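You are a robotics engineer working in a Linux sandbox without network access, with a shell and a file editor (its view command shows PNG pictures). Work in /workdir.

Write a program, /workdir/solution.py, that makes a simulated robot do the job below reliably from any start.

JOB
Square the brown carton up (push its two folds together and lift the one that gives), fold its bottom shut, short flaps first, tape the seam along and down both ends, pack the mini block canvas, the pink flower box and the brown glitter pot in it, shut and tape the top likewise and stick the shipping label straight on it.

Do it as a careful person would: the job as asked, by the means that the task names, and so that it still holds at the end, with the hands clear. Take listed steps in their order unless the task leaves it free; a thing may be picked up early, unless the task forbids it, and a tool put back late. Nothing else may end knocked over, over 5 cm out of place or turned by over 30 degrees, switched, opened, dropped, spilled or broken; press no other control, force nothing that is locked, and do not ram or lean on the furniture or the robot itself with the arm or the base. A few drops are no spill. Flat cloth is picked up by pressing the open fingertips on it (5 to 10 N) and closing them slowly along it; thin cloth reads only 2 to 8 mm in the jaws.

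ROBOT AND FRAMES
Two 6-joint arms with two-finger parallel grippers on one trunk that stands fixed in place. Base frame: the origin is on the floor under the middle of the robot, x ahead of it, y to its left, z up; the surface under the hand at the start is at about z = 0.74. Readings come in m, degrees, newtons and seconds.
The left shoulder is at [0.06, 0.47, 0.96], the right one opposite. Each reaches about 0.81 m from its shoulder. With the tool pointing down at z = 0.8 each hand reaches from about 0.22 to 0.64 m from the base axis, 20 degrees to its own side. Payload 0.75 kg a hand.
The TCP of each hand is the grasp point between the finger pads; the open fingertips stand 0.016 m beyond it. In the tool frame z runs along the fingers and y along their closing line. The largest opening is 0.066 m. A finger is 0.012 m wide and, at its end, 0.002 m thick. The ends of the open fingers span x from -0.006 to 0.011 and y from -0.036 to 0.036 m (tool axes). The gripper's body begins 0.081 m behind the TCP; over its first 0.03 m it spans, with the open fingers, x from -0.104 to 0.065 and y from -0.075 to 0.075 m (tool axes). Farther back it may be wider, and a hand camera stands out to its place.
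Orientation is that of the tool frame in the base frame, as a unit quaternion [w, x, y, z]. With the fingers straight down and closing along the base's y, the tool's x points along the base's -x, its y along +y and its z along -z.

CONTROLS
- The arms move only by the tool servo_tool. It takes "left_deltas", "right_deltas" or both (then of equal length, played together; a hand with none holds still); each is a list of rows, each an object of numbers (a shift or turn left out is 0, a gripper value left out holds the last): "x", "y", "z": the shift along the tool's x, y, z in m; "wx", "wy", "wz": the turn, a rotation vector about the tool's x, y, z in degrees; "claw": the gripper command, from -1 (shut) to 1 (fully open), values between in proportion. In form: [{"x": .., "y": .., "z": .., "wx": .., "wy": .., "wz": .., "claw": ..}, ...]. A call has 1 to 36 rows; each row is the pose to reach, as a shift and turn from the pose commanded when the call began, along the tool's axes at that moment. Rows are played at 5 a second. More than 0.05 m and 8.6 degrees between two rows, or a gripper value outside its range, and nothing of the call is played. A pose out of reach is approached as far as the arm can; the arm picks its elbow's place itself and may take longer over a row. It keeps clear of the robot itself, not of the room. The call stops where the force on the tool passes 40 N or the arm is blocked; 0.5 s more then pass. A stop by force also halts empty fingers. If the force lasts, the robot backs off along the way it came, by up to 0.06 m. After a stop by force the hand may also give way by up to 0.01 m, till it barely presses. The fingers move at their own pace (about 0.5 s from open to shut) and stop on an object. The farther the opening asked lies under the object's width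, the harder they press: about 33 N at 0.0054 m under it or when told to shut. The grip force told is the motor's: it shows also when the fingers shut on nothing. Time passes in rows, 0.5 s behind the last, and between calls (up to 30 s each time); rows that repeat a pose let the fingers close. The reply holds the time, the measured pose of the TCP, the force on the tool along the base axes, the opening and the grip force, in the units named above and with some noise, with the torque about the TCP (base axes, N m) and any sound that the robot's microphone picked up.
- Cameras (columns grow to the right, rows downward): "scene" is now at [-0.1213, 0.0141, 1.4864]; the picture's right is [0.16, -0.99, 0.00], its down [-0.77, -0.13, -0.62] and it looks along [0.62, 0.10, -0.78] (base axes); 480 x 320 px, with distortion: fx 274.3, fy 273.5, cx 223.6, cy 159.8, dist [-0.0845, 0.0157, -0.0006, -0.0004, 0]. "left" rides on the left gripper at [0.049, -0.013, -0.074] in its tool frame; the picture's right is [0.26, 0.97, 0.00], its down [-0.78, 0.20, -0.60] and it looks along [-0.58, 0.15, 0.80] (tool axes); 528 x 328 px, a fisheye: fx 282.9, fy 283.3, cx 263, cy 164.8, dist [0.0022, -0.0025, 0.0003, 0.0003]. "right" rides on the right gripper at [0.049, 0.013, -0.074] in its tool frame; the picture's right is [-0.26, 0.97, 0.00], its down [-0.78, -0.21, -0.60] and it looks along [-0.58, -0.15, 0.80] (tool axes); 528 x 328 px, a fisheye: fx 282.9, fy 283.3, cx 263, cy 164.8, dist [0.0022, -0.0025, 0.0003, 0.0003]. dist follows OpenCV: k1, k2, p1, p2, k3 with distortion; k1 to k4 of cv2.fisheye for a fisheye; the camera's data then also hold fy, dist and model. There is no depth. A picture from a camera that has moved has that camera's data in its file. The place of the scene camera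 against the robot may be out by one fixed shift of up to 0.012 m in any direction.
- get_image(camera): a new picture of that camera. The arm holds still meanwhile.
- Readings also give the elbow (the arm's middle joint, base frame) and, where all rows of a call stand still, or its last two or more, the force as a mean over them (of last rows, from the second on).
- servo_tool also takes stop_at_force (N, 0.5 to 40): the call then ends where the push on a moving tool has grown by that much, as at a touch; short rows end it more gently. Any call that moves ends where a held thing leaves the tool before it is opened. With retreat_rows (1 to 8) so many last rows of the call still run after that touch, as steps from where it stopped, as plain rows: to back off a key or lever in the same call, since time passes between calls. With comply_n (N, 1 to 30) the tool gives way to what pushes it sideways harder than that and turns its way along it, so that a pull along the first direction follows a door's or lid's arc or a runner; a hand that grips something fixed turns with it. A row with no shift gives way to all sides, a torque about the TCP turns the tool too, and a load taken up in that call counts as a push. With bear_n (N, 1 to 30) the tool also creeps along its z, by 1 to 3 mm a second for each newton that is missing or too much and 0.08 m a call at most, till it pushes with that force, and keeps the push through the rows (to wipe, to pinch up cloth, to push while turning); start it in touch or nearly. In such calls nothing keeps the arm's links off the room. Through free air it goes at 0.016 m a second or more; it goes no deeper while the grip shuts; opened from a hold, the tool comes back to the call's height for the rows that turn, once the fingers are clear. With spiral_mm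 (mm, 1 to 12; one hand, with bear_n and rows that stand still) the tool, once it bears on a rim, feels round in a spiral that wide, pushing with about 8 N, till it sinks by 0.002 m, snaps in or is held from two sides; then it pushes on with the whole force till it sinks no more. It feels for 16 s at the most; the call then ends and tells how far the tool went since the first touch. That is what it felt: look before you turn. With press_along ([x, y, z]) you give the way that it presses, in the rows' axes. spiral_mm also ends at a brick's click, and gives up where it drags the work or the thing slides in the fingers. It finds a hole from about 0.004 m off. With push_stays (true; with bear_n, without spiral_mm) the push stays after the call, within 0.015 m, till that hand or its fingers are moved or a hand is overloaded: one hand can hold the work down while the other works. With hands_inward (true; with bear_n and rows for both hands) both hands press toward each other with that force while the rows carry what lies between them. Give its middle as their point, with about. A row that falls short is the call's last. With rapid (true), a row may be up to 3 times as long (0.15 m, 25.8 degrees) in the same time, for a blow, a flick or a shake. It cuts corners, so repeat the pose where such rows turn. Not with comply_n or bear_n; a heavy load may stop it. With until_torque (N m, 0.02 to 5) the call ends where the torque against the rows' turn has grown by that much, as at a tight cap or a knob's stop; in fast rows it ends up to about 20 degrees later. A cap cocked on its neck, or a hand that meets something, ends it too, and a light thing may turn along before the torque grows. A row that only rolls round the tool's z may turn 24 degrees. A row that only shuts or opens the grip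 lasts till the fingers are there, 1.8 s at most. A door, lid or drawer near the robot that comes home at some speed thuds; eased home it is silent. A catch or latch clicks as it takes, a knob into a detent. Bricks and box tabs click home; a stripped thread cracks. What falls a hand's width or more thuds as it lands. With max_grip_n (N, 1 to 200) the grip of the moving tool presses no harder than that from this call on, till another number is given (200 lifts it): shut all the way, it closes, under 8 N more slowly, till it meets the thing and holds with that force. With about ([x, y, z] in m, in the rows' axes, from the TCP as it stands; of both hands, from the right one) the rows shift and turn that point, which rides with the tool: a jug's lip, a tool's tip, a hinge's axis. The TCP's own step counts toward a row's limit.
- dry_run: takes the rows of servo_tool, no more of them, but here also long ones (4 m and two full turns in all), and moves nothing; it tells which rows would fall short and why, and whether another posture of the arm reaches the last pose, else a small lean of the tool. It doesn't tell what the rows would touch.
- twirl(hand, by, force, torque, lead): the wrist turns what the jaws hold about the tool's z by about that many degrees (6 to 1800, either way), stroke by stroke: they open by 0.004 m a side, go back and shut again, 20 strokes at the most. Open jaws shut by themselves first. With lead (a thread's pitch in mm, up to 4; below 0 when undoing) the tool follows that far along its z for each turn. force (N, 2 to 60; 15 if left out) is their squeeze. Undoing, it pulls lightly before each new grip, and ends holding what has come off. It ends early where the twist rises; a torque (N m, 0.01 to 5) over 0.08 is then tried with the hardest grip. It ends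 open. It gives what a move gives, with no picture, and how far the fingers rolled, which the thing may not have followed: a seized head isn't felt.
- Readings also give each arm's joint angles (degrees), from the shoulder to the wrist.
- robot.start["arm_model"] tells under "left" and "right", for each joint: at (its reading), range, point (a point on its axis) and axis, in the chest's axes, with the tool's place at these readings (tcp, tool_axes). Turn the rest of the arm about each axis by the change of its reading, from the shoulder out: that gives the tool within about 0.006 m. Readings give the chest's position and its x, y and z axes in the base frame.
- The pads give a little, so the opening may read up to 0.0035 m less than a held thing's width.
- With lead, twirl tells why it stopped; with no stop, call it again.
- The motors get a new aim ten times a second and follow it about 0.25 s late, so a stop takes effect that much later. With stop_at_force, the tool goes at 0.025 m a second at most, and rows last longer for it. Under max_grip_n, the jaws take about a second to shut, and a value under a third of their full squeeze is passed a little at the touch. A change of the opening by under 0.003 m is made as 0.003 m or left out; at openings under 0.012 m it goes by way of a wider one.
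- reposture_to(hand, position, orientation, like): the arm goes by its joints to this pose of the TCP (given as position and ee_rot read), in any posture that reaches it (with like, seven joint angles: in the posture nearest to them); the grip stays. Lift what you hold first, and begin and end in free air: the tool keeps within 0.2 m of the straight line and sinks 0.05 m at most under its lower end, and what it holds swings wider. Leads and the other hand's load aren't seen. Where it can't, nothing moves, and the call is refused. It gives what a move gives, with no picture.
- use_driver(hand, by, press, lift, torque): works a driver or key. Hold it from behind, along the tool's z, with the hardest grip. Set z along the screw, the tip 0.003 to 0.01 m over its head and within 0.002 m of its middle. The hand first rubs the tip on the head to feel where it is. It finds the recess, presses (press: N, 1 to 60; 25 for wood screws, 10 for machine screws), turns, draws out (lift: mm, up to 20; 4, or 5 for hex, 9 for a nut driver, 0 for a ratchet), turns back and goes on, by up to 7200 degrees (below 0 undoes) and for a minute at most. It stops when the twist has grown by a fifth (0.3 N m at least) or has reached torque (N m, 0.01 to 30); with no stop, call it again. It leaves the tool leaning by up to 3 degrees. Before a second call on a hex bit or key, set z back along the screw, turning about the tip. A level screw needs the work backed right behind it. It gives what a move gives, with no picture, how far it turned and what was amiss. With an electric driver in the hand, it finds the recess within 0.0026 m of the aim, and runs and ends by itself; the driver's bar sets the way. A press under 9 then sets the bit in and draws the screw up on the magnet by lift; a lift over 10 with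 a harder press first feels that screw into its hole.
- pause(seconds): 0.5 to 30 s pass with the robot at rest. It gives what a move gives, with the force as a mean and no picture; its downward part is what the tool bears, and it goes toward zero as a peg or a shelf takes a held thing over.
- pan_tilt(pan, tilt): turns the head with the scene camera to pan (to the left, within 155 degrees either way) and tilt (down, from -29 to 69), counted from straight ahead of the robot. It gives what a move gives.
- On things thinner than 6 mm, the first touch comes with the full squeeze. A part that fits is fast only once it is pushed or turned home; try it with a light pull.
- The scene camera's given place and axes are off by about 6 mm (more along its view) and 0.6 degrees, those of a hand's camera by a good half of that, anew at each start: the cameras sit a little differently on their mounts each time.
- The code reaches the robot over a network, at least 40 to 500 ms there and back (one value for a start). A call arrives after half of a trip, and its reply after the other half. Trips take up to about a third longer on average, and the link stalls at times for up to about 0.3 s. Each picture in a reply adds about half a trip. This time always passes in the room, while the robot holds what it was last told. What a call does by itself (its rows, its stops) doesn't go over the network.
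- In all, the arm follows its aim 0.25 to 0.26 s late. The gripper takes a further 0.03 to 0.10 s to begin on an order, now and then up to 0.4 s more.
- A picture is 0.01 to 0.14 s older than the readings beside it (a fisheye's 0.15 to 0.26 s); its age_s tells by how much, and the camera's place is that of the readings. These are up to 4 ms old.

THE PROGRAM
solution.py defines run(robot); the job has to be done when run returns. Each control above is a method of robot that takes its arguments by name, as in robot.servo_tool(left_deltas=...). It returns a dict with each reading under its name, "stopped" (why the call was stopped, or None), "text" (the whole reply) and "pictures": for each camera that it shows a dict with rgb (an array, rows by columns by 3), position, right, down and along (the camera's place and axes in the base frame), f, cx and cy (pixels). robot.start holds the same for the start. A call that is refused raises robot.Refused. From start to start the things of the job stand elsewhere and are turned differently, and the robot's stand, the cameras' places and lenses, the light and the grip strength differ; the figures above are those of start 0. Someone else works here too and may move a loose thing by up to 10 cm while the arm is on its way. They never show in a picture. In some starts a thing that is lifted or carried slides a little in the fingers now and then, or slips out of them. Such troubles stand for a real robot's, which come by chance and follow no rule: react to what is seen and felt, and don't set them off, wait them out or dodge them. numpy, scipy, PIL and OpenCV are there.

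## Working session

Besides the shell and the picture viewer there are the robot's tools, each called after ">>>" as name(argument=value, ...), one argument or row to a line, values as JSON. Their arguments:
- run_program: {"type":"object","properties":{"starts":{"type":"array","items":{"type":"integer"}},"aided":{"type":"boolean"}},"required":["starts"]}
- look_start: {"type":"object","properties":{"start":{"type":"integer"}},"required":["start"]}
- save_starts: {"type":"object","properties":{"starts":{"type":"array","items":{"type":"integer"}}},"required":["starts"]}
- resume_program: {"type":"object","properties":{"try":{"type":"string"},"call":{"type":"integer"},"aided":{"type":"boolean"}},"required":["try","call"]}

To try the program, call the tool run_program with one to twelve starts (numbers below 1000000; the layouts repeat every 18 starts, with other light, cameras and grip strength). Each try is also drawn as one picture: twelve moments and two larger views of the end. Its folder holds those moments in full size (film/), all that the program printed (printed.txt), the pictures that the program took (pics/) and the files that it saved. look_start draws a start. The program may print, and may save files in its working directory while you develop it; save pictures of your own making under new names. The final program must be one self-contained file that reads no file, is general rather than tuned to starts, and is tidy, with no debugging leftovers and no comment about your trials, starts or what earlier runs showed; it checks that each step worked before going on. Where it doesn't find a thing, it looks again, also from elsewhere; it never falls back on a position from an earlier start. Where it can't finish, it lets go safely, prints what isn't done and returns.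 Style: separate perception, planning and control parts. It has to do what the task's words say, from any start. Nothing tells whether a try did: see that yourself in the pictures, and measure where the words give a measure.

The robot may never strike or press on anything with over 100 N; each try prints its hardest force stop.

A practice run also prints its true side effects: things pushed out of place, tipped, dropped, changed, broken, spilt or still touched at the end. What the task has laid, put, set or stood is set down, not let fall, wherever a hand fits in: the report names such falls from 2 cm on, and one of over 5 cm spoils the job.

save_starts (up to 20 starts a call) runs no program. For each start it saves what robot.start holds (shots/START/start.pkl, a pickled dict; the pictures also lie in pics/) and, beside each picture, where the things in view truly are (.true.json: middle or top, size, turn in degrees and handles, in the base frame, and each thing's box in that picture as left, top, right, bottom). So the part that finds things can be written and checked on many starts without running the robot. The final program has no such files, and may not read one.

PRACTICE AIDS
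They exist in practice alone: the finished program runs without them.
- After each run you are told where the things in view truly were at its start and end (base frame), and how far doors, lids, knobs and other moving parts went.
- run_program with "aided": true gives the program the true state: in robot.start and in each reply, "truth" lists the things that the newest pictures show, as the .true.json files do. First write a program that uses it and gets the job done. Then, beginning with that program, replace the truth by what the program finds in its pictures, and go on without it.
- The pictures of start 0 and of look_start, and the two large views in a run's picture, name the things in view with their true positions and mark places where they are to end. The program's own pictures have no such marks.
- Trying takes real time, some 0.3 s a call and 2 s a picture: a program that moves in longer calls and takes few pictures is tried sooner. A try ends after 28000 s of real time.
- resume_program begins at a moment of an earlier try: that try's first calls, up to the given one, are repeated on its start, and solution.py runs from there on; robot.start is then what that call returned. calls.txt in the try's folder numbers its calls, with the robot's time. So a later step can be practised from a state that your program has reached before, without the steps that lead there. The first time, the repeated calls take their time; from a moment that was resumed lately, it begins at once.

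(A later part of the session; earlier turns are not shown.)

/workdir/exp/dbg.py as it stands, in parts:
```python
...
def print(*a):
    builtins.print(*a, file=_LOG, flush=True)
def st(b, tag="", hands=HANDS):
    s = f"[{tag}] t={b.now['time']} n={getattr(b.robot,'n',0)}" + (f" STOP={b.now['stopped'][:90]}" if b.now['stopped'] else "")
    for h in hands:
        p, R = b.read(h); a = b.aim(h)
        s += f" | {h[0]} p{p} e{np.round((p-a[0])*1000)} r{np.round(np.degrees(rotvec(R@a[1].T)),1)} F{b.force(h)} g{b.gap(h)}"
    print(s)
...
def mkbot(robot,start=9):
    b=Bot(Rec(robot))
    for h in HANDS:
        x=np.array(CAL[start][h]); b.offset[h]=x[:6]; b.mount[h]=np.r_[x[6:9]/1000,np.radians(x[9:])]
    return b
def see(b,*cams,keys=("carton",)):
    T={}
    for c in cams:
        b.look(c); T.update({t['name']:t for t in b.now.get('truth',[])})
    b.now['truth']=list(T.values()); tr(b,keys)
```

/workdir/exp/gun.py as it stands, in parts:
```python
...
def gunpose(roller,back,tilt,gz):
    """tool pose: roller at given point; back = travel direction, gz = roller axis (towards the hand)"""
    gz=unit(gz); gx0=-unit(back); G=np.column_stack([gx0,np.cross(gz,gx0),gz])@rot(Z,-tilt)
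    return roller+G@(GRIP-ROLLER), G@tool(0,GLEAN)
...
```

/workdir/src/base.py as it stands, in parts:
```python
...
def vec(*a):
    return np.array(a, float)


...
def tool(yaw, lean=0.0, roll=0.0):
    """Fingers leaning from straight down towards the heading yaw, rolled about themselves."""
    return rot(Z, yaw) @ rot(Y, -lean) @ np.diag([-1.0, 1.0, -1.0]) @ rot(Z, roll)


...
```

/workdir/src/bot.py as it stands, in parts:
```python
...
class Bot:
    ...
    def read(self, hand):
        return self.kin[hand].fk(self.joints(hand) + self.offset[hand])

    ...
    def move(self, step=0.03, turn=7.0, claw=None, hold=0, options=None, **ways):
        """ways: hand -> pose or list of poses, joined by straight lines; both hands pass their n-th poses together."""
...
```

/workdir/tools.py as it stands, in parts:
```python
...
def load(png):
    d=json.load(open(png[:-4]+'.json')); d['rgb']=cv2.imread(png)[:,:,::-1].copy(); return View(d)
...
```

```bash
cd /workdir && cat src/base.py src/bot.py exp/dbg.py exp/gun.py exp/e6.py
```

```text
import copy
import math
import numpy as np
import cv2
from scipy.spatial.transform import Rotation as Rot
from scipy.optimize import least_squares

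HANDS = ("left", "right")
SIDE = {"left": 1.0, "right": -1.0}
X, Y, Z = np.eye(3)


def vec(*a):
    return np.array(a, float)


def unit(v):
    v = np.asarray(v, float)
    return v / (np.linalg.norm(v) + 1e-12)


def rot(axis, deg):
    return cv2.Rodrigues(unit(axis) * math.radians(deg))[0]


def rotvec(R):
    return Rot.from_matrix(R).as_rotvec()


def from_rotvec(w):
    return cv2.Rodrigues(np.asarray(w, float))[0]


def wrap(deg, period=360.0):
    return (deg + period / 2) % period - period / 2


def heading(deg):
    return vec(math.cos(math.radians(deg)), math.sin(math.radians(deg)), 0)


def frame(z, y):
    """Tool axes with the fingers along z, closing as nearly along y as they can."""
    z = unit(z)
    y = unit(np.asarray(y, float) - z * np.dot(y, z))
    return np.column_stack([np.cross(y, z), y, z])


def tool(yaw, lean=0.0, roll=0.0):
    """Fingers leaning from straight down towards the heading yaw, rolled about themselves."""
    return rot(Z, yaw) @ rot(Y, -lean) @ np.diag([-1.0, 1.0, -1.0]) @ rot(Z, roll)


class Kin:
    """Kinematics of one arm; joints are waist, shoulder, elbow, forearm roll, wrist bend, wrist roll."""
    UPPER, FORE, HAND = vec(0.05955, 0, 0.3), 0.3, 0.1998
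    LOW = vec(-175, -104, 2, -175, -105, -175)
    HIGH = vec(175, 70, 178, 175, 126, 175)
    TOOL = np.array([[0, 0, 1.0], [0, 1, 0], [-1, 0, 0]])

    def __init__(self, hand):
        self.s = SIDE[hand]
        self.shoulder = vec(0.06, 0.47 * self.s, 0.96)

    def chain(self, q):
        s = self.s
        R0 = rot(Z, -s * q[0])
        R1 = R0 @ rot(Y, q[1])
        elbow = self.shoulder + R1 @ self.UPPER
        R2 = R1 @ rot(Y, q[2] - 90)
        wrist = elbow + R2[:, 0] * self.FORE
        R3 = R2 @ rot(X, -s * q[3])
        R4 = R3 @ rot(Y, q[4])
        R5 = R4 @ rot(X, -s * q[5])
        axes = [-s * Z, R0[:, 1], R0[:, 1], -s * R2[:, 0], R3[:, 1], -s * R4[:, 0]]
        points = [self.shoulder, self.shoulder, elbow, wrist, wrist, wrist]
        return wrist + R5[:, 0] * self.HAND, R5 @ self.TOOL, np.array(points), np.array(axes)

    def fk(self, q):
        return self.chain(q)[:2]

    def jacobian(self, q):
        p, _, points, axes = self.chain(q)
        return np.vstack([np.cross(axes, p - points).T, axes.T])

    def ik(self, p, R, near=None):
        """Joint angles for a pose, and by how many degrees they stay inside their ranges."""
        s = self.s
        w = p - R[:, 2] * self.HAND - self.shoulder
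        r, d, a = math.hypot(w[0], w[1]), np.linalg.norm(w), np.linalg.norm(self.UPPER)
        off = math.degrees(math.atan2(self.UPPER[0], self.UPPER[2]))
        c1 = (a * a + d * d - self.FORE ** 2) / (2 * a * d)
        c2 = (d * d - a * a - self.FORE ** 2) / (2 * a * self.FORE)
        q0 = -s * math.degrees(math.atan2(w[1], w[0]))
        q1 = math.degrees(math.atan2(r, w[2]) - math.acos(np.clip(c1, -1, 1))) - off
        q2 = math.degrees(math.acos(np.clip(c2, -1, 1))) + off
        M = (rot(Z, -s * q0) @ rot(Y, q1 + q2 - 90)).T @ R @ self.TOOL.T
        b = math.degrees(math.acos(np.clip(M[0, 0], -1, 1)))
        a3 = math.degrees(math.atan2(M[1, 0], -M[2, 0]))
        a5 = math.degrees(math.atan2(M[0, 1], M[0, 2]))
        options = [vec(q0, q1, q2, wrap(-s * a3 + k), b * (1 - k / 90), wrap(-s * a5 + k)) for k in (0, 180)]
        if near is None:
            q = min(options, key=lambda o: abs(o[3]))
        else:
            for o in options:
                o[[3, 5]] = near[[3, 5]] + wrap(o[[3, 5]] - near[[3, 5]])
            q = min(options, key=lambda o: np.abs(o - near).sum())
        return q, self.margin(q) - 500 * max(0.0, c2 - 1)

    def margin(self, q):
        return min((q - self.LOW).min(), (self.HIGH - q).min(), q[2] - 20)

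    def weight(self, q):
        """The torque of the arm's own weight on each joint."""
        p, _, points, axes = self.chain(q)
        links = [(0.8, (points[1] + points[2]) / 2, 2), (0.7, (points[2] + points[3]) / 2, 4), (0.9, (points[3] + p) / 2, 5)]
        return sum((np.cross(c - points, -9.81 * m * Z) * axes).sum(1) * (np.arange(6) < n) for m, c, n in links)


class View:
    """One picture with its lens and place."""

    def __init__(self, pic):
        self.rgb = np.asarray(pic["rgb"])
        self.p = np.array(pic["position"], float)
        u, _, vt = np.linalg.svd(np.column_stack([pic["right"], pic["down"], pic["along"]]))
        self.R = u @ vt
        self.f = vec(pic["f"], pic.get("fy", pic["f"]))
        self.c = vec(pic["cx"], pic["cy"])
        self.dist = np.array(pic.get("dist", np.zeros(5)), float)
        self.fisheye = pic.get("model") == "fisheye"

    def placed(self, p, R):
        view = copy.copy(self)
        view.p, view.R = p, R
        return view

    def moved(self, x):
        """The same picture with the camera shifted by x[:3] and turned by x[3:] (base axes)."""
        return self.placed(self.p + x[:3], from_rotvec(x[3:]) @ self.R)

    def on_hand(self, kin, q, offset, mount):
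        """The same picture from a hand whose joints and camera mount are off by so much."""
        (p0, R0), (p, R) = kin.fk(q), kin.fk(q + offset)
        return self.placed(p + R @ (R0.T @ (self.p - p0) + mount[:3]), R @ from_rotvec(mount[3:]) @ R0.T @ self.R)

    def project(self, P):
        P = np.asarray(P, float)
        c = (P.reshape(-1, 3) - self.p) @ self.R
        k = self.dist
        if self.fisheye:
            r = np.hypot(c[:, 0], c[:, 1]) + 1e-12
            t = np.arctan2(r, c[:, 2])
            t2 = t * t
            xy = c[:, :2] * (t * (1 + t2 * (k[0] + t2 * (k[1] + t2 * (k[2] + t2 * k[3])))) / r)[:, None]
        else:
            x, y = (c[:, :2] / np.maximum(c[:, 2:], 1e-3)).T
            r2 = np.minimum(x * x + y * y, 2.5)
            g = 1 + r2 * (k[0] + r2 * (k[1] + r2 * k[4]))
            xy = np.column_stack([x * g + 2 * k[2] * x * y + k[3] * (r2 + 2 * x * x),
                                  y * g + k[2] * (r2 + 2 * y * y) + 2 * k[3] * x * y])
        return (xy * self.f + self.c).reshape(P.shape[:-1] + (2,))

    def rays(self, uv):
        uv = np.asarray(uv, float)
        K = np.array([[self.f[0], 0, self.c[0]], [0, self.f[1], self.c[1]], [0, 0, 1]])
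        pts = uv.reshape(-1, 1, 2)
        undo = cv2.fisheye.undistortPoints if self.fisheye else cv2.undistortPoints
        xy = undo(pts, K, self.dist).reshape(-1, 2)
        d = np.column_stack([xy, np.ones(len(xy))]) @ self.R.T
        return (d / np.linalg.norm(d, axis=1, keepdims=True)).reshape(uv.shape[:-1] + (3,))

    def on_plane(self, uv, level, normal=Z):
        d = self.rays(uv)
        return self.p + d * ((level - self.p @ normal) / (d @ normal))[..., None]
class Unreachable(Exception):
    pass


class Bot:
    """Moves the hands through true poses in the base frame, keeping track of what was last commanded."""
    GIVE = vec(0.25, 0.33, 0.33, 1.0, 1.0, 1.0)
    SAG = vec(0, 0.13, 0.1, 0.2, 0.2, 0)

    def __init__(self, robot):
        self.robot = robot
        self.now = dict(robot.start)
        self.kin = {h: Kin(h) for h in HANDS}
        self.offset = {h: np.zeros(6) for h in HANDS}
        self.mount = {h: np.zeros(6) for h in HANDS}
        self.head = np.zeros(6)
        self.command = {}
        for h in HANDS:
            self.resync(h)

    def told(self, hand):
        w, x, y, z = self.now[hand + "_ee_rot"]
        return np.array(self.now[hand + "_position"], float), Rot.from_quat([x, y, z, w]).as_matrix()

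    def joints(self, hand):
        near = np.array(self.now[hand + "_joint angles"], float)[[0, 1, 3, 4, 5, 6]]
        q = self.kin[hand].ik(*self.told(hand), near)[0]
        return q if np.abs(q - near).max() < 0.5 else near

    def read(self, hand):
        return self.kin[hand].fk(self.joints(hand) + self.offset[hand])

    def force(self, hand):
        return np.array(self.now[hand + "_ft_force"], float)

    def gap(self, hand):
        return self.now[hand + "_finger_gap"]

    def sag(self, hand, q):
        return self.SAG * self.kin[hand].weight(q)

    def resync(self, hand):
        """Works out the commanded joint angles from the readings and the load on the motors."""
        q = self.joints(hand)
        _, _, points, axes = self.kin[hand].chain(q)
        load = np.r_[np.cross(axes, points[3] - points)[:3] @ self.force(hand), axes[3:] @ self.now[hand + "_ft_torque"]]
        self.command[hand] = q - self.GIVE * load - self.sag(hand, q)

    def aimed_joints(self, hand):
        q = self.command[hand]
        return q + self.sag(hand, q) + self.offset[hand]

    def aim(self, hand):
        return self.kin[hand].fk(self.aimed_joints(hand))

    def call(self, name, **arguments):
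        self.now.update(getattr(self.robot, name)(**arguments))

    def look(self, camera):
        self.call("get_image", camera=camera)
        view = View(self.now["pictures"][camera])
        if camera == "scene":
            return view.moved(self.head)
        return view.on_hand(self.kin[camera], self.joints(camera), self.offset[camera], self.mount[camera])

    def play(self, tracks, **options):
        """tracks: hand -> (true joint angles, claw) for each row. Returns why it stopped, or None."""
        tracks = {h: [(q - self.offset[h] - self.sag(h, q), c) for q, c in t] for h, t in tracks.items()}
        poses = {h: [self.kin[h].fk(q) for q, _ in t] for h, t in tracks.items()}
        n, i = len(next(iter(tracks.values()))), 0
        while i < n:
            j = min(n, i + 36)
            origin = {h: self.kin[h].fk(self.command[h]) for h in tracks}
            for h in tracks:
                j = next((k for k in range(i + 1, j) if np.linalg.norm(rotvec(origin[h][1].T @ poses[h][k][1])) > 2.0), j)
            rows = {h + "_deltas": [] for h in tracks}
            for h, (p0, R0) in origin.items():
                for (p, R), (_, claw) in zip(poses[h][i:j], tracks[h][i:j]):
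                    values = np.r_[R0.T @ (p - p0), np.degrees(rotvec(R0.T @ R))]
                    row = dict(zip(("x", "y", "z", "wx", "wy", "wz"), map(float, values)))
                    if claw is not None:
                        row["claw"] = float(claw)
                    rows[h + "_deltas"].append(row)
            self.call("servo_tool", **rows, **options)
            if self.now["stopped"]:
                for h in tracks:
                    self.resync(h)
                return self.now["stopped"]
            for h in tracks:
                self.command[h] = tracks[h][j - 1][0]
            i = j
        return None

    def solve(self, hand, pose, near):
        q, margin = self.kin[hand].ik(*pose, near)
        if self.kin[hand].margin(q - self.offset[hand]) < 1.0 or margin < -8:
            raise Unreachable(f"the {hand} hand does not reach {np.round(pose[0], 3)} (joints {np.round(q)})")
        return q

    def move(self, step=0.03, turn=7.0, claw=None, hold=0, options=None, **ways):
        """ways: hand -> pose or list of poses, joined by straight lines; both hands pass their n-th poses together."""
        ways = {h: [self.aim(h)] + (w if isinstance(w, list) else [w]) for h, w in ways.items()}
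        tracks = {h: [] for h in ways}
        last = {h: self.aimed_joints(h) for h in ways}
        for k in range(1, len(next(iter(ways.values())))):
            legs = {h: (w[k - 1], w[k][0] - w[k - 1][0], rotvec(w[k - 1][1].T @ w[k][1])) for h, w in ways.items()}
            n = max(1, *(math.ceil(max(np.linalg.norm(d) / step, np.degrees(np.linalg.norm(w)) / turn) - 0.02)
                         for _, d, w in legs.values()))
            for h, (a, d, w) in legs.items():
                for t in np.arange(1, n + 1) / n:
                    last[h] = self.solve(h, (a[0] + d * t, a[1] @ from_rotvec(w * t)), last[h])
                    tracks[h].append((last[h], claw.get(h) if isinstance(claw, dict) else claw))
        for track in tracks.values():
            track += [track[-1]] * hold
        return self.play(tracks, **(options or {}))

    def grip(self, hand, claw, rows=3, **options):
        return self.play({hand: [(self.aimed_joints(hand), claw)] * rows}, **options)
import pickle, builtins
np.set_printoptions(precision=3, suppress=True, linewidth=200)
_LOG = open("log.txt", "w")
def print(*a):
    builtins.print(*a, file=_LOG, flush=True)
def st(b, tag="", hands=HANDS):
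    s = f"[{tag}] t={b.now['time']} n={getattr(b.robot,'n',0)}" + (f" STOP={b.now['stopped'][:90]}" if b.now['stopped'] else "")
    for h in hands:
        p, R = b.read(h); a = b.aim(h)
        s += f" | {h[0]} p{p} e{np.round((p-a[0])*1000)} r{np.round(np.degrees(rotvec(R@a[1].T)),1)} F{b.force(h)} g{b.gap(h)}"
    print(s)
def tr(b, keys=("carton",)):
    out = []
    for t in b.now.get("truth", []):
        if any(k in t["name"] for k in keys) and 'leaflet' not in t['name'] and 'inside' not in t['name']:
            n = t["name"].replace("brown carton", "").replace(" flap","").replace("bottom","B").replace("top","T")
            if "now" in t: out.append(f"{n}={t['now']:.0f}")
            else: out.append(f"{n}@{t.get('centre', t.get('top'))} y{t.get('yaw')} t{t.get('tilt')}")
    print("   ", ";".join(sorted(out)))
def truth(b, name):
    for t in b.now.get("truth", []):
        if t["name"] == name: return t
class Rec:
    """wraps the robot, records all replies"""
    def __init__(self, robot):
        self.r = robot; self.start = robot.start; self.Refused = robot.Refused; self.log = []; self.bot = None
        self.f = open("rec.pkl", "wb"); self.n = 0
        pickle.dump(("start", {}, robot.start), self.f)
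    def __getattr__(self, name):
        fn = getattr(self.r, name)
        def call(**k):
            out = fn(**k); self.n += 1
            pickle.dump((name, k, out), self.f); self.f.flush()
            return out
        return call
    def note(self, *a):
        pickle.dump(("note", {}, a), self.f); self.f.flush()

CAL={0:{'left':[1.68,0.79,-0.61,-5.86,0.04,-0.13,-2.79,2.72,3.59,-0.51,-0.17,-0.01],'right':[0.4,0.65,-1.22,-1.56,2.09,4.56,0.28,2.88,1.43,0.19,0.01,0]},
9:{'left':[-0.91,-0.98,1.13,2.56,-0.78,0.87,-2.02,-0.87,-0.46,0.02,-0.24,0.01],'right':[0.63,-0.28,0.62,-1.14,-1.45,-2.31,-4.31,0.33,-2.78,-0.19,0.05,-0.02]}}
def mkbot(robot,start=9):
    b=Bot(Rec(robot))
    for h in HANDS:
        x=np.array(CAL[start][h]); b.offset[h]=x[:6]; b.mount[h]=np.r_[x[6:9]/1000,np.radians(x[9:])]
    return b
def see(b,*cams,keys=("carton",)):
    T={}
    for c in cams:
        b.look(c); T.update({t['name']:t for t in b.now.get('truth',[])})
    b.now['truth']=list(T.values()); tr(b,keys)
ROLLER=vec(.140,-.051,0); GRIP=vec(-.04,-.0175,-.009); GLEAN=35
def gunpose(roller,back,tilt,gz):
    """tool pose: roller at given point; back = travel direction, gz = roller axis (towards the hand)"""
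    gz=unit(gz); gx0=-unit(back); G=np.column_stack([gx0,np.cross(gz,gx0),gz])@rot(Z,-tilt)
    return roller+G@(GRIP-ROLLER), G@tool(0,GLEAN)
def campose(h,eye,at,roll=0):
    d=unit(at-eye); s=SIDE[h]
    yaw=math.degrees(math.atan2(d[1],d[0])); lean=math.degrees(math.acos(-d[2]))
    R=tool(yaw,lean,roll); c=unit(vec(-.42,.14*s,.9)); ax=np.cross(c,Z)
    R=R@rot(ax,math.degrees(math.acos(c[2])))
    return eye-R@vec(.049,-.013*s,-.074),R
def takegun(b,c=vec(.464,-.511,.769),yaw=10,lift=.15):
    G=rot(Z,yaw); h=c+G@GRIP; R=tool(yaw,GLEAN)
    b.move(right=(h+Z*.08,R),claw=0.6)
    b.move(right=(h,R),step=.015,hold=2)
    b.grip('right',-1,4)
    b.move(right=(h+Z*lift,R),step=.01); st(b,'lift',['right'])
def run(robot):
    b=mkbot(robot); robot=b.robot
    b.move(left=(vec(.42,-.03,.85),tool(-70,40)))
    b.move(left=(vec(.42,-.03,.755),tool(-70,40)),step=.015); st(b,'hold',['left'])
    takegun(b); b.look('right')
    y=-.24
    P=lambda x,z,t: gunpose(vec(x,y,z),-X,t,-Y)
    b.move(right=P(.54,.83,25),step=.02,turn=5); st(b,'up',['right']); see(b,'left','scene',keys=['gun'])
    for z in [.775,.765,.755,.745]:
        b.move(right=P(.54,z,25),step=.01,hold=2); st(b,f'z{z}',['right'])
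    see(b,'left',keys=['gun'])
    for x in [.51,.48,.45,.42]:
        b.move(right=P(x,.745,25),step=.01,hold=2); st(b,f'x{x}',['right'])
    see(b,'left','scene',keys=['gun'])
    b.move(right=P(.40,.80,25),step=.01,hold=2); st(b,f'raise',['right'])
    see(b,'left','scene',keys=['gun'])
    for t in [45,65,85]:
        b.move(right=P(.40,.80,t),step=.015,turn=4,hold=2); st(b,f't{t}',['right']); print([l for l in b.now['text'].split('\n') if 'sound' in l or 'hear' in l])
        see(b,'left',keys=['gun'])
    see(b,'scene')
```

View /workdir/start0/pics/000_scene.png

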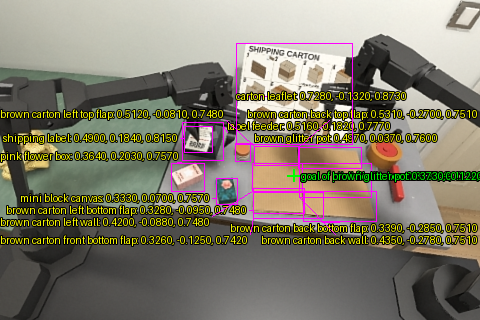

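```bash
cd /workdir && ls v runs/010_start9 runs/010_start9/pics runs/009_start9/pics runs/008_start9/pics; cat runs/010_start9/printed.txt | head -50; cat show.sh sim.py tools.py mont.py build.sh; cat shots/9/pics/000_scene.true.json | python3 -c "
import json,sys
d=json.load(sys.stdin)
for t in (d if isinstance(d,list) else d.get('things',d)): print(t)"
```

```text
runs/008_start9/pics:
000_left.json
000_left.png
000_right.json
000_right.png
000_scene.json
000_scene.png
007_right.json
007_right.png
009_right.json
009_right.png
010_scene.json
010_scene.png
013_right.json
013_right.png
014_scene.json
014_scene.png
016_left.json
016_left.png
019_left.json
019_left.png
021_left.json
021_left.png

runs/009_start9/pics:
000_left.json
000_left.png
000_right.json
000_right.png
000_scene.json
000_scene.png
008_right.json
008_right.png
011_scene.json
011_scene.png
016_right.json
016_right.png
022_right.json
022_right.png
025_scene.json
025_scene.png
030_right.json
030_right.png
036_right.json
036_right.png
039_scene.json
039_scene.png
044_right.json
044_right.png

runs/010_start9:
calls.txt
film
film.png
log.txt
pics
printed.txt
rec.pkl
solution.py

runs/010_start9/pics:
000_left.json
000_left.png
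000_right.json
000_right.png
000_scene.json
000_scene.png
010_right.json
010_right.png
012_left.json
012_left.png
014_scene.json
014_scene.png
020_left.json
020_left.png
026_left.json
026_left.png
027_scene.json
027_scene.png
029_left.json
029_left.png
030_scene.json
030_scene.png
032_left.json
032_left.png
034_left.json
034_left.png
037_left.json
037_left.png
038_scene.json
038_scene.png

v:
a.png
all0.png
all1.png
b.png
s0.png
#!/bin/bash
# show.sh [cols] [scale] [skip]: log of the last run, montage of its pictures into v/a.png
cd /workdir; R=$(ls -d runs/* | sort -t/ -k2 -n | tail -1); echo $R; cut -c1-260 $R/log.txt; tail -4 $R/printed.txt | cut -c1-200
rm -f v/a.png; python3 mont.py v/a.png ${1:-3} ${2:-1} $(ls $R/pics/*.png | tail -n +${3:-4})
"""kinematic stand-in for the robot: checks reach and row limits of a program"""
from tools import *
import runpy,os
class Fake:
    class Refused(Exception): pass
    def __init__(s,start):
        s.start=start; s.now=dict(start); s.K={h:Kin(h) for h in HANDS}; s.pose={}; s.q={}; s.t=0
        for h in HANDS:
            s.q[h]=np.array(start[h+'_joint angles'])[[0,1,3,4,5,6]]; s.q[h]=s.q[h]-s.sag(h); s.pose[h]=s.K[h].fk(s.q[h])
    def sag(s,h): return vec(0,.13,.1,.2,.2,0)*s.K[h].weight(s.q[h])
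    def out(s):
        for h in HANDS:
            q=s.q[h]+s.sag(h); p,R=s.K[h].fk(q); r=Rot.from_matrix(R).as_quat()
            s.now.update({h+'_position':list(p),h+'_ee_rot':[r[3],*r[:3]],h+'_joint angles':[q[0],q[1],0,*q[2:]],h+'_ft_force':[0,0,0],h+'_ft_torque':[0,0,0],'time':round(s.t,1)})
        return dict(s.now)
    def servo_tool(s,**k):
        for h in HANDS:
            rows=k.get(h+'_deltas')
            if not rows: continue
            p0,R0=s.pose[h]
            for r in rows:
                p=p0+R0@vec(*[r.get(a,0) for a in 'xyz']); R=R0@from_rotvec(np.radians([r.get(a,0) for a in('wx','wy','wz')]))
                assert np.linalg.norm(p-s.pose[h][0])<.05 and np.degrees(np.linalg.norm(rotvec(R@s.pose[h][1].T)))<8.6,'row too long'
                q,m=s.K[h].ik(p,R,s.q[h])
                if np.abs(q-s.q[h]).max()>25 or m<0: print('WARN',h,p.round(3),q.round(),s.q[h].round(),round(m))
                s.q[h]=q; s.pose[h]=(p,R)
            n=len(rows)
        s.t+=n*.2+.7
        return s.out()
    def get_image(s,camera): return {'pictures':s.start['pictures'],'truth':s.start.get('truth',[])}
    def pause(s,**k): return s.out()
    def pan_tilt(s,**k): return s.out()
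if __name__=='__main__':
    a=sys.argv[1] if len(sys.argv)>1 else '9'
    if a.isdigit(): start=pickle.load(open(f'shots/{a}/start.pkl','rb'))
    else:
        start={}
        for n,k,o in [r for r in rec(a) if r[0]!='note'][:int(sys.argv[2])+1]: start.update(o)
    os.makedirs('/tmp/f',exist_ok=True); os.chdir('/tmp/f'); f=Fake(start)
    runpy.run_path('/workdir/solution.py')['run'](f); print('ok',round(f.t),'s')
import sys,json,glob,pickle; sys.path.insert(0,'/workdir/src')
from base import *
np.set_printoptions(precision=4, suppress=True, linewidth=200)
def load(png):
    d=json.load(open(png[:-4]+'.json')); d['rgb']=cv2.imread(png)[:,:,::-1].copy(); return View(d)
def ortho(v,z,c,size,res=0.0005,yaw=0,grid=0.02):
    n=(np.array(size)/res).astype(int)
    a,b=np.meshgrid((np.arange(n[0])-n[0]/2)*res,-(np.arange(n[1])-n[1]/2)*res)
    P=np.array([c[0],c[1],z])+a[...,None]*heading(yaw)+b[...,None]*heading(yaw+90)
    uv=v.project(P).astype(np.float32)
    im=cv2.remap(v.rgb[:,:,::-1],uv[...,0],uv[...,1],cv2.INTER_CUBIC)
    if grid:
        for i in range(-30,31):
            for j in range(-30,31):
                x=int(n[0]/2+i*grid/res); y=int(n[1]/2+j*grid/res)
                cv2.circle(im,(x,y),3 if i==j==0 else (2 if i%5==0 or j%5==0 else 1),(255,0,0),-1)
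    return im
def last(k=-1): return sorted(glob.glob('/workdir/runs/*'),key=lambda s:(int(s.split('/')[-1].split('_')[0]),s))[k]
def rec(run):
    out=[]
    with open(run+'/rec.pkl','rb') as f:
        while True:
            try: out.append(pickle.load(f))
            except EOFError: return out
import sys,cv2,numpy as np
# mont.py out cols scale files...
out=sys.argv[1]; cols=int(sys.argv[2]); sc=float(sys.argv[3]); fs=sys.argv[4:]
ims=[]
for f in fs:
    im=cv2.imread(f); im=cv2.resize(im,None,fx=sc,fy=sc,interpolation=cv2.INTER_CUBIC if sc>1 else cv2.INTER_AREA)
    cv2.putText(im,f.split('/')[-1][:-4],(4,14),0,0.5,(0,0,255),1); ims.append(im)
H=max(i.shape[0] for i in ims); W=max(i.shape[1] for i in ims)
rows=(len(ims)+cols-1)//cols
M=np.zeros((H*rows,W*cols,3),np.uint8)
for k,i in enumerate(ims): M[k//cols*H:k//cols*H+i.shape[0],k%cols*W:k%cols*W+i.shape[1]]=i
cv2.imwrite(out,M)
#!/bin/bash
# build.sh file... : base + bot + given files -> solution.py
cd /workdir; cat src/base.py > solution.py; for f in src/bot.py "$@"; do printf '\n\n' >> solution.py; cat $f >> solution.py; done; python3 -m py_compile solution.py
{'name': 'brown carton', 'centre': [0.435, -0.09, 0.742], 'size': [0.22, 0.111, 0.004], 'yaw': -90.0, 'tilt': 0, 'foot_top_z': [0.74, 0.743]}
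{'name': 'mini block canvas', 'centre': [0.35, 0.1, 0.757], 'size': [0.056, 0.08, 0.035], 'yaw': -87.0, 'tilt': 0, 'foot_top_z': [0.74, 0.775], 'box': [222, 186, 242, 213]}
{'name': 'brown carton inside', 'top': [0.385, -0.09, 0.823], 'size': [0.208, 0.148], 'yaw': -90.0}
{'name': 'pink flower box', 'centre': [0.408, 0.21, 0.757], 'size': [0.052, 0.09, 0.034], 'yaw': -159.0, 'tilt': 0, 'foot_top_z': [0.74, 0.774], 'box': [189, 169, 217, 190]}
{'name': 'brown glitter pot', 'centre': [0.517, 0.065, 0.76], 'size': [0.052, 0.052, 0.04], 'yaw': 143.0, 'tilt': 0, 'foot_top_z': [0.74, 0.78], 'box': [242, 152, 257, 169]}
{'name': 'shipping label', 'centre': [0.545, 0.175, 0.815], 'size': [0.076, 0.114, 0.0], 'yaw': -90.0, 'tilt': 0, 'foot_top_z': [0.814, 0.816], 'box': [207, 130, 233, 154]}
{'name': 'label feeder', 'centre': [0.571, 0.175, 0.777], 'size': [0.12, 0.118, 0.075], 'yaw': -90.0, 'tilt': 0, 'foot_top_z': [0.74, 0.815], 'box': [203, 126, 241, 162]}
{'name': 'brown carton left bottom flap', 'centre': [0.343, -0.06, 0.748], 'handles': [[0.31, -0.085, 0.749]], 'moves': 'turns', 'axis': [0.0, -1.0, 0.03], 'pivot': [0.383, -0.06, 0.748], 'now': 0.0, 'shut_open': [90.0, 0.0], 'box': [256, 195, 306, 225]}
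{'name': 'brown carton back bottom flap', 'centre': [0.339, -0.25, 0.751], 'handles': [[0.307, -0.285, 0.751]], 'moves': 'turns', 'axis': [0.0, -1.0, 0.0], 'pivot': [0.379, -0.25, 0.751], 'now': 0.0, 'shut_open': [90.0, 0.0], 'box': [307, 202, 380, 237]}
{'name': 'brown carton front bottom flap', 'centre': [0.339, -0.09, 0.742], 'handles': [[0.306, -0.054, 0.742]], 'moves': 'turns', 'axis': [0.0, 1.0, 0.0], 'pivot': [0.379, -0.09, 0.742], 'now': 0.0, 'shut_open': [90.0, 0.0], 'box': [255, 204, 325, 230]}
{'name': 'brown carton left wall', 'centre': [0.435, -0.06, 0.748], 'moves': 'turns', 'axis': [-1.0, 0.0, 0.0], 'pivot': [0.435, -0.14, 0.749], 'now': 2.0, 'shut_open': [90.0, 0.0], 'box': [257, 171, 306, 202]}
{'name': 'brown carton back wall', 'centre': [0.435, -0.25, 0.751], 'moves': 'turns', 'axis': [-1.0, 0.0, 0.0], 'pivot': [0.435, -0.36, 0.749], 'now': 178.0, 'shut_open': [90.0, 0.0], 'box': [305, 175, 377, 214]}
{'name': 'brown carton left top flap', 'centre': [0.527, -0.06, 0.748], 'handles': [[0.56, -0.06, 0.748]], 'moves': 'turns', 'axis': [0.0, 1.0, -0.03], 'pivot': [0.487, -0.06, 0.748], 'now': 0.0, 'shut_open': [90.0, 0.0], 'box': [261, 155, 305, 177]}
{'name': 'brown carton front top flap', 'centre': [0.531, -0.09, 0.742], 'handles': [[0.564, -0.09, 0.742]], 'moves': 'turns', 'axis': [0.0, -1.0, 0.0], 'pivot': [0.491, -0.09, 0.742], 'now': 0.0, 'shut_open': [90.0, 0.0]}
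{'name': 'brown carton back top flap', 'centre': [0.531, -0.25, 0.751], 'handles': [[0.564, -0.25, 0.751]], 'moves': 'turns', 'axis': [0.0, 1.0, 0.0], 'pivot': [0.491, -0.25, 0.751], 'now': 0.0, 'shut_open': [90.0, 0.0], 'box': [306, 159, 370, 185]}
```

```bash
cd /workdir && python3 mont.py v/a.png 3 1 runs/008_start9/pics/007_right.png runs/008_start9/pics/016_left.png runs/008_start9/pics/019_left.png runs/008_start9/pics/021_left.png runs/010_start9/pics/012_left.png runs/010_start9/pics/020_left.png runs/010_start9/pics/029_left.png runs/010_start9/pics/034_left.png runs/010_start9/pics/037_left.png; cat runs/010_start9/log.txt | cut -c1-250; ls runs/007_start9/pics runs/007_start0/pics
```

```text
[hold] t=5.1 n=2 | l p[ 0.423 -0.032  0.769] e[ 3. -2. 14.] r[-0.9 -0.1  0.2] F[-6.3  8.3 13.3] g0.066
[lift] t=16.9 n=6 | r p[ 0.422 -0.534  0.899] e[ -6.   1. -11.] r[0.1 1.7 0.5] F[  2.8   0.5 -12.8] g0.0217
[up] t=21.9 n=8 | r p[ 0.39  -0.23   0.934] e[-1.  1. -2.] r[-0.1  1.4  0.1] F[2.2 0.3 2.1] g0.0217
    red tape gun@[0.437, -0.233, 0.932] y3.0 t91
[z0.775] t=24.7 n=11 | r p[ 0.386 -0.231  0.878] e[-5. -0. -3.] r[ 0.2  2.2 -0. ] F[-3.  -0.3  3.1] g0.0217
[z0.765] t=26.0 n=12 | r p[ 0.387 -0.231  0.871] e[-4.  0. -1.] r[-0.6 -0.   0.7] F[-4.3 -1.7  4. ] g0.0217
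[z0.755] t=27.3 n=13 | r p[ 0.389 -0.23   0.864] e[-2.  1.  3.] r[-0.9 -1.8  0.9] F[-4.  -2.1  5.9] g0.0217
[z0.745] t=28.6 n=14 | r p[ 0.39  -0.23   0.857] e[-1.  1.  5.] r[-1.2 -3.   0.9] F[-3.7 -1.2  8.5] g0.0221
    red tape gun@[0.436, -0.232, 0.859] y3.0 t90
[x0.51] t=30.6 n=16 | r p[ 0.364 -0.231  0.854] e[3. 0. 3.] r[-1.1 -3.2  0.5] F[5.7 0.4 0.8] g0.0222
[x0.48] t=32.3 n=17 | r p[ 0.335 -0.231  0.853] e[4. 0. 2.] r[-1.  -3.   0.4] F[ 4.6  0.2 -4.4] g0.0223
[x0.45] t=34.0 n=18 | r p[ 0.304 -0.231  0.854] e[3. 0. 3.] r[-0.6 -2.7  0.4] F[4.6 1.3 6. ] g0.0223
[x0.42] t=35.7 n=19 | r p[ 0.275 -0.229  0.854] e[4. 2. 3.] r[-0.5 -2.8  0.5] F[5.2 2.6 4.2] g0.0223
    red tape gun@[0.321, -0.231, 0.857] y2.0 t90
[raise] t=38.5 n=22 | r p[ 0.25  -0.232  0.899] e[-1. -1. -7.] r[-0.4  1.7 -0.5] F[  4.5   0.9 -18.6] g0.0217
    red tape gun@[0.297, -0.235, 0.896] y2.0 t91
[t45] t=41.2 n=25 | r p[ 0.291 -0.232  0.941] e[ -5.  -1. -10.] r[-0.7  2.6 -0.5] F[  0.9   0.5 -12.6] g0.0217
[]
    red tape gun@[0.333, -0.234, 0.922] y3.0 t91
[t65] t=43.5 n=27 | r p[ 0.349 -0.233  0.972] e[-5. -2. -5.] r[-0.6  1.1 -0.2] F[-7.9 -0.6 -4.4] g0.0217
[]
    red tape gun@[0.382, -0.236, 0.941] y5.0 t92
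[t85] t=45.9 n=29 | r p[ 0.411 -0.231  0.978] e[-6.  0. -4.] r[-0.6  0.7 -0.1] F[-9.1 -0.6 -3.1] g0.0217
[]
    red tape gun@[0.431, -0.234, 0.937] y24.0 t92
     back B=0; back T=0; back wall=178; front B=0; front T=0; left B=0; left T=0; left wall=2; right wall=2;@[0.437, -0.094, 0.742] y-90.0 t0
runs/007_start0/pics:
000_left.json
000_left.png
000_right.json
000_right.png
000_scene.json
000_scene.png
002_scene.json
002_scene.png
004_left.json
004_left.png
007_left.json
007_left.png
009_left.json
009_left.png
012_left.json
012_left.png
014_left.json
014_left.png
018_left.json
018_left.png
021_left.json
021_left.png
023_left.json
023_left.png
026_left.json
026_left.png
028_left.json
028_left.png
032_left.json
032_left.png
034_left.json
034_left.png
037_left.json
037_left.png
039_left.json
039_left.png
043_left.json
043_left.png
045_left.json
045_left.png
049_right.json
049_right.png
052_right.json
052_right.png
054_right.json
054_right.png
056_right.json
056_right.png
059_right.json
059_right.png
061_right.json
061_right.png
064_right.json
064_right.png
066_right.json
066_right.png
069_right.json
069_right.png
071_right.json
071_right.png
074_right.json
074_right.png
076_right.json
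076_right.png
079_right.json
079_right.png
081_right.json
081_right.png
084_right.json
084_right.png
086_right.json
086_right.png

runs/007_start9/pics:
000_left.json
000_left.png
000_right.json
000_right.png
000_scene.json
000_scene.png
002_scene.json
002_scene.png
004_left.json
004_left.png
007_left.json
007_left.png
009_left.json
009_left.png
012_left.json
012_left.png
014_left.json
014_left.png
017_left.json
017_left.png
019_left.json
019_left.png
023_left.json
023_left.png
026_left.json
026_left.png
028_left.json
028_left.png
031_left.json
031_left.png
033_left.json
033_left.png
036_left.json
036_left.png
040_left.json
040_left.png
042_left.json
042_left.png
045_left.json
045_left.png
049_right.json
049_right.png
051_right.json
051_right.png
054_right.json
054_right.png
056_right.json
056_right.png
059_right.json
059_right.png
061_right.json
061_right.png
063_right.json
063_right.png
066_right.json
066_right.png
069_right.json
069_right.png
071_right.json
071_right.png
074_right.json
074_right.png
078_right.json
078_right.png
080_right.json
080_right.png
083_right.json
083_right.png
085_right.json
085_right.png
088_right.json
088_right.png
```

View /workdir/v/a.png

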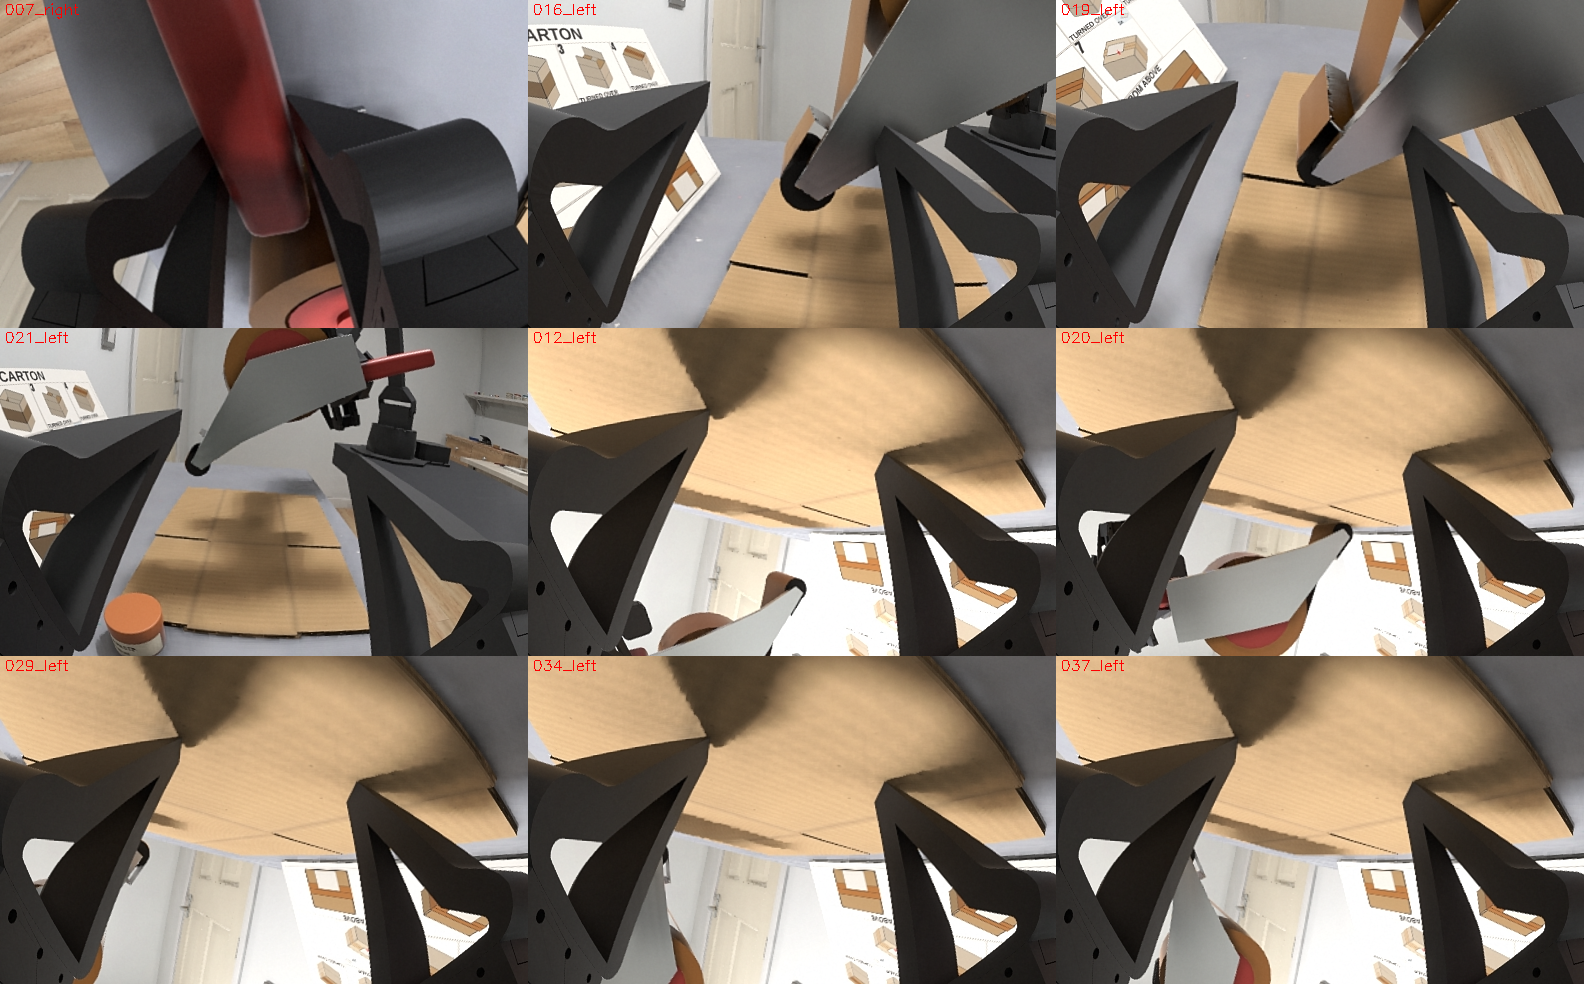

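```bash
cd /workdir && python3 -c "
import cv2,numpy as np
a=cv2.imread('runs/008_start9/pics/016_left.png')[20:240,220:440]
b=cv2.imread('runs/008_start9/pics/019_left.png')[0:220,200:420]
c=cv2.imread('runs/010_start9/pics/020_left.png')[170:328,160:318]
d=cv2.imread('runs/010_start9/pics/012_left.png')[208:328,180:300]
f=lambda i:cv2.resize(i,(700,700),interpolation=cv2.INTER_CUBIC)
cv2.imwrite('v/a.png',np.vstack([np.hstack([f(a),f(b)]),np.hstack([f(c[::-1,::-1]),f(d[::-1,::-1])])]))
"
```

```text
(no output)
```

View /workdir/v/a.png

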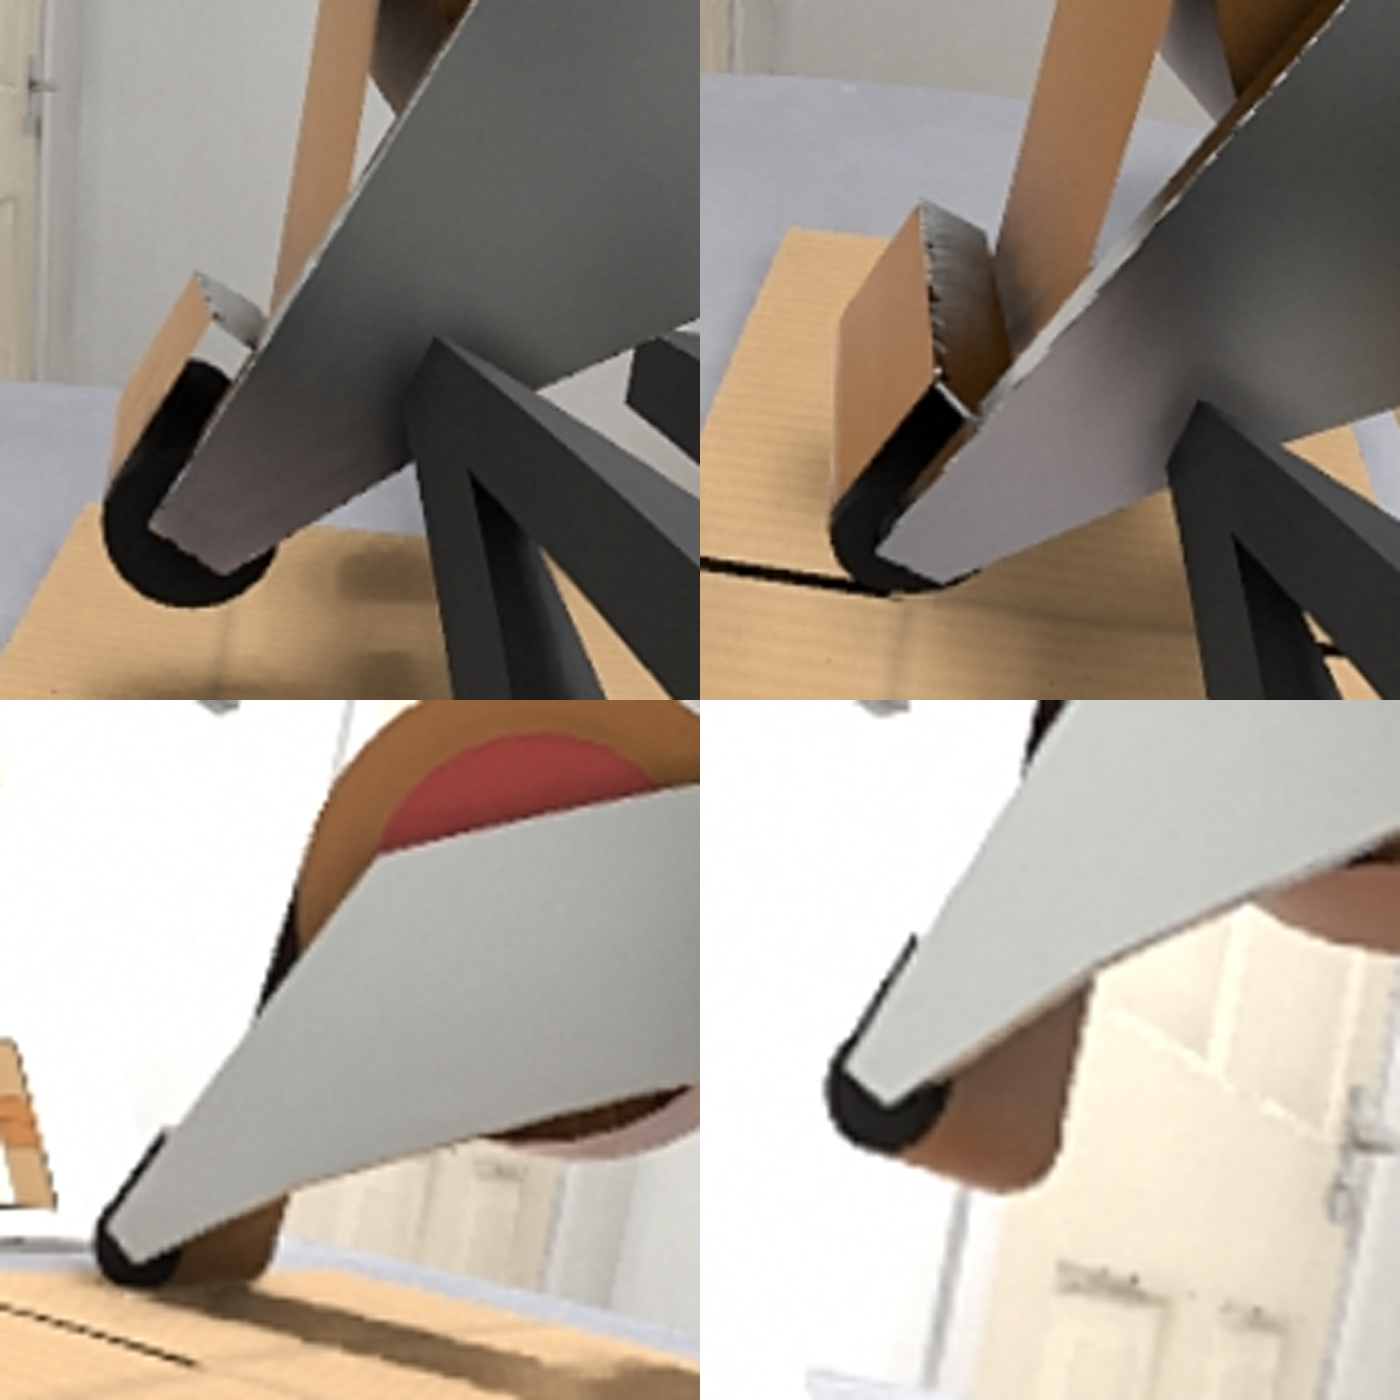

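```bash
cd /workdir && cat runs/010_start9/calls.txt | head -20 && cat > exp/e7.py <<'EOF'
def snd(b):
    t=b.now['text']
    for l in t.replace('. ','\n').split('\n'):
        if any(k in l.lower() for k in ('sound','hear','micro','tape')): print('   SND',l[:200])
def run(robot):
    b=mkbot(robot); robot=b.robot
    b.move(left=[(vec(.42,-.03,.80),tool(-70,40)),(vec(.47,-.08,.80),tool(-85,45))])
    b.move(left=(vec(.47,-.08,.757),tool(-85,45)),step=.015); st(b,'hold',['left'])
    y=-.26
    P=lambda x,z,t: gunpose(vec(x,y,z),-X,t,-Y)
    b.move(right=P(.51,.80,80),step=.02,turn=5); st(b,'up',['right']); see(b,'left',keys=['gun','tape'])
    for z in [.775,.765,.755,.745,.735]:
        b.move(right=P(.51,z,80),step=.01,hold=2); st(b,f'z{z}',['right']); snd(b)
    print(b.now['text'])
    see(b,'left',keys=['gun','tape'])
    for x in [.49,.47,.45]:
        b.move(right=P(x,.735,80),step=.005,hold=2); st(b,f'x{x}',['right']); snd(b)
    see(b,'left','scene',keys=['gun','tape'])
    b.move(right=P(.44,.80,80),step=.01,hold=2); st(b,f'raise',['right']); snd(b)
    see(b,'left','scene',keys=['gun','tape'])
EOF
./build.sh exp/dbg.py exp/gun.py exp/e7.py && python3 sim.py runs/010_start9 9
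```

```text
1 3.0 s servo_tool
2 5.1 s servo_tool
3 9.0 s servo_tool
4 11.3 s servo_tool
5 13.0 s servo_tool
6 16.9 s servo_tool
7 17.1 s get_image
8 21.9 s servo_tool
9 22.1 s get_image
10 22.3 s get_image
11 24.7 s servo_tool
12 26.0 s servo_tool
13 27.3 s servo_tool
14 28.6 s servo_tool
15 28.8 s get_image
16 30.6 s servo_tool
17 32.3 s servo_tool
18 34.0 s servo_tool
19 35.7 s servo_tool
20 35.8 s get_imageTraceback (most recent call last):
  File "/workdir/sim.py", line 40, in <module>
    runpy.run_path('/workdir/solution.py')['run'](f); print('ok',round(f.t),'s')
    ~~~~~~~~~~~~~~~~~~~~~~~~~~~~~~~~~~~~~~~~~~~~~^^^
  File "/workdir/solution.py", line 386, in run
    see(b,'left','scene',keys=['gun','tape'])
    ~~~^^^^^^^^^^^^^^^^^^^^^^^^^^^^^^^^^^^^^^
  File "/workdir/solution.py", line 346, in see
    b.look(c); T.update({t['name']:t for t in b.now.get('truth',[])})
    ~~~~~~^^^
  File "/workdir/solution.py", line 238, in look
    view = View(self.now["pictures"][camera])
                ~~~~~~~~~~~~~~~~~~~~^^^^^^^^
KeyError: 'scene'
```

```bash
cd /workdir && python3 - <<'EOF'
s=open('sim.py').read()
s=s.replace("return {'pictures':s.start['pictures'],","return {'pictures':pickle.load(open('/workdir/shots/9/start.pkl','rb'))['pictures'],")
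open('sim.py','w').write(s)
EOF
python3 sim.py runs/010_start9 8
```

```text
ok 21 s
```

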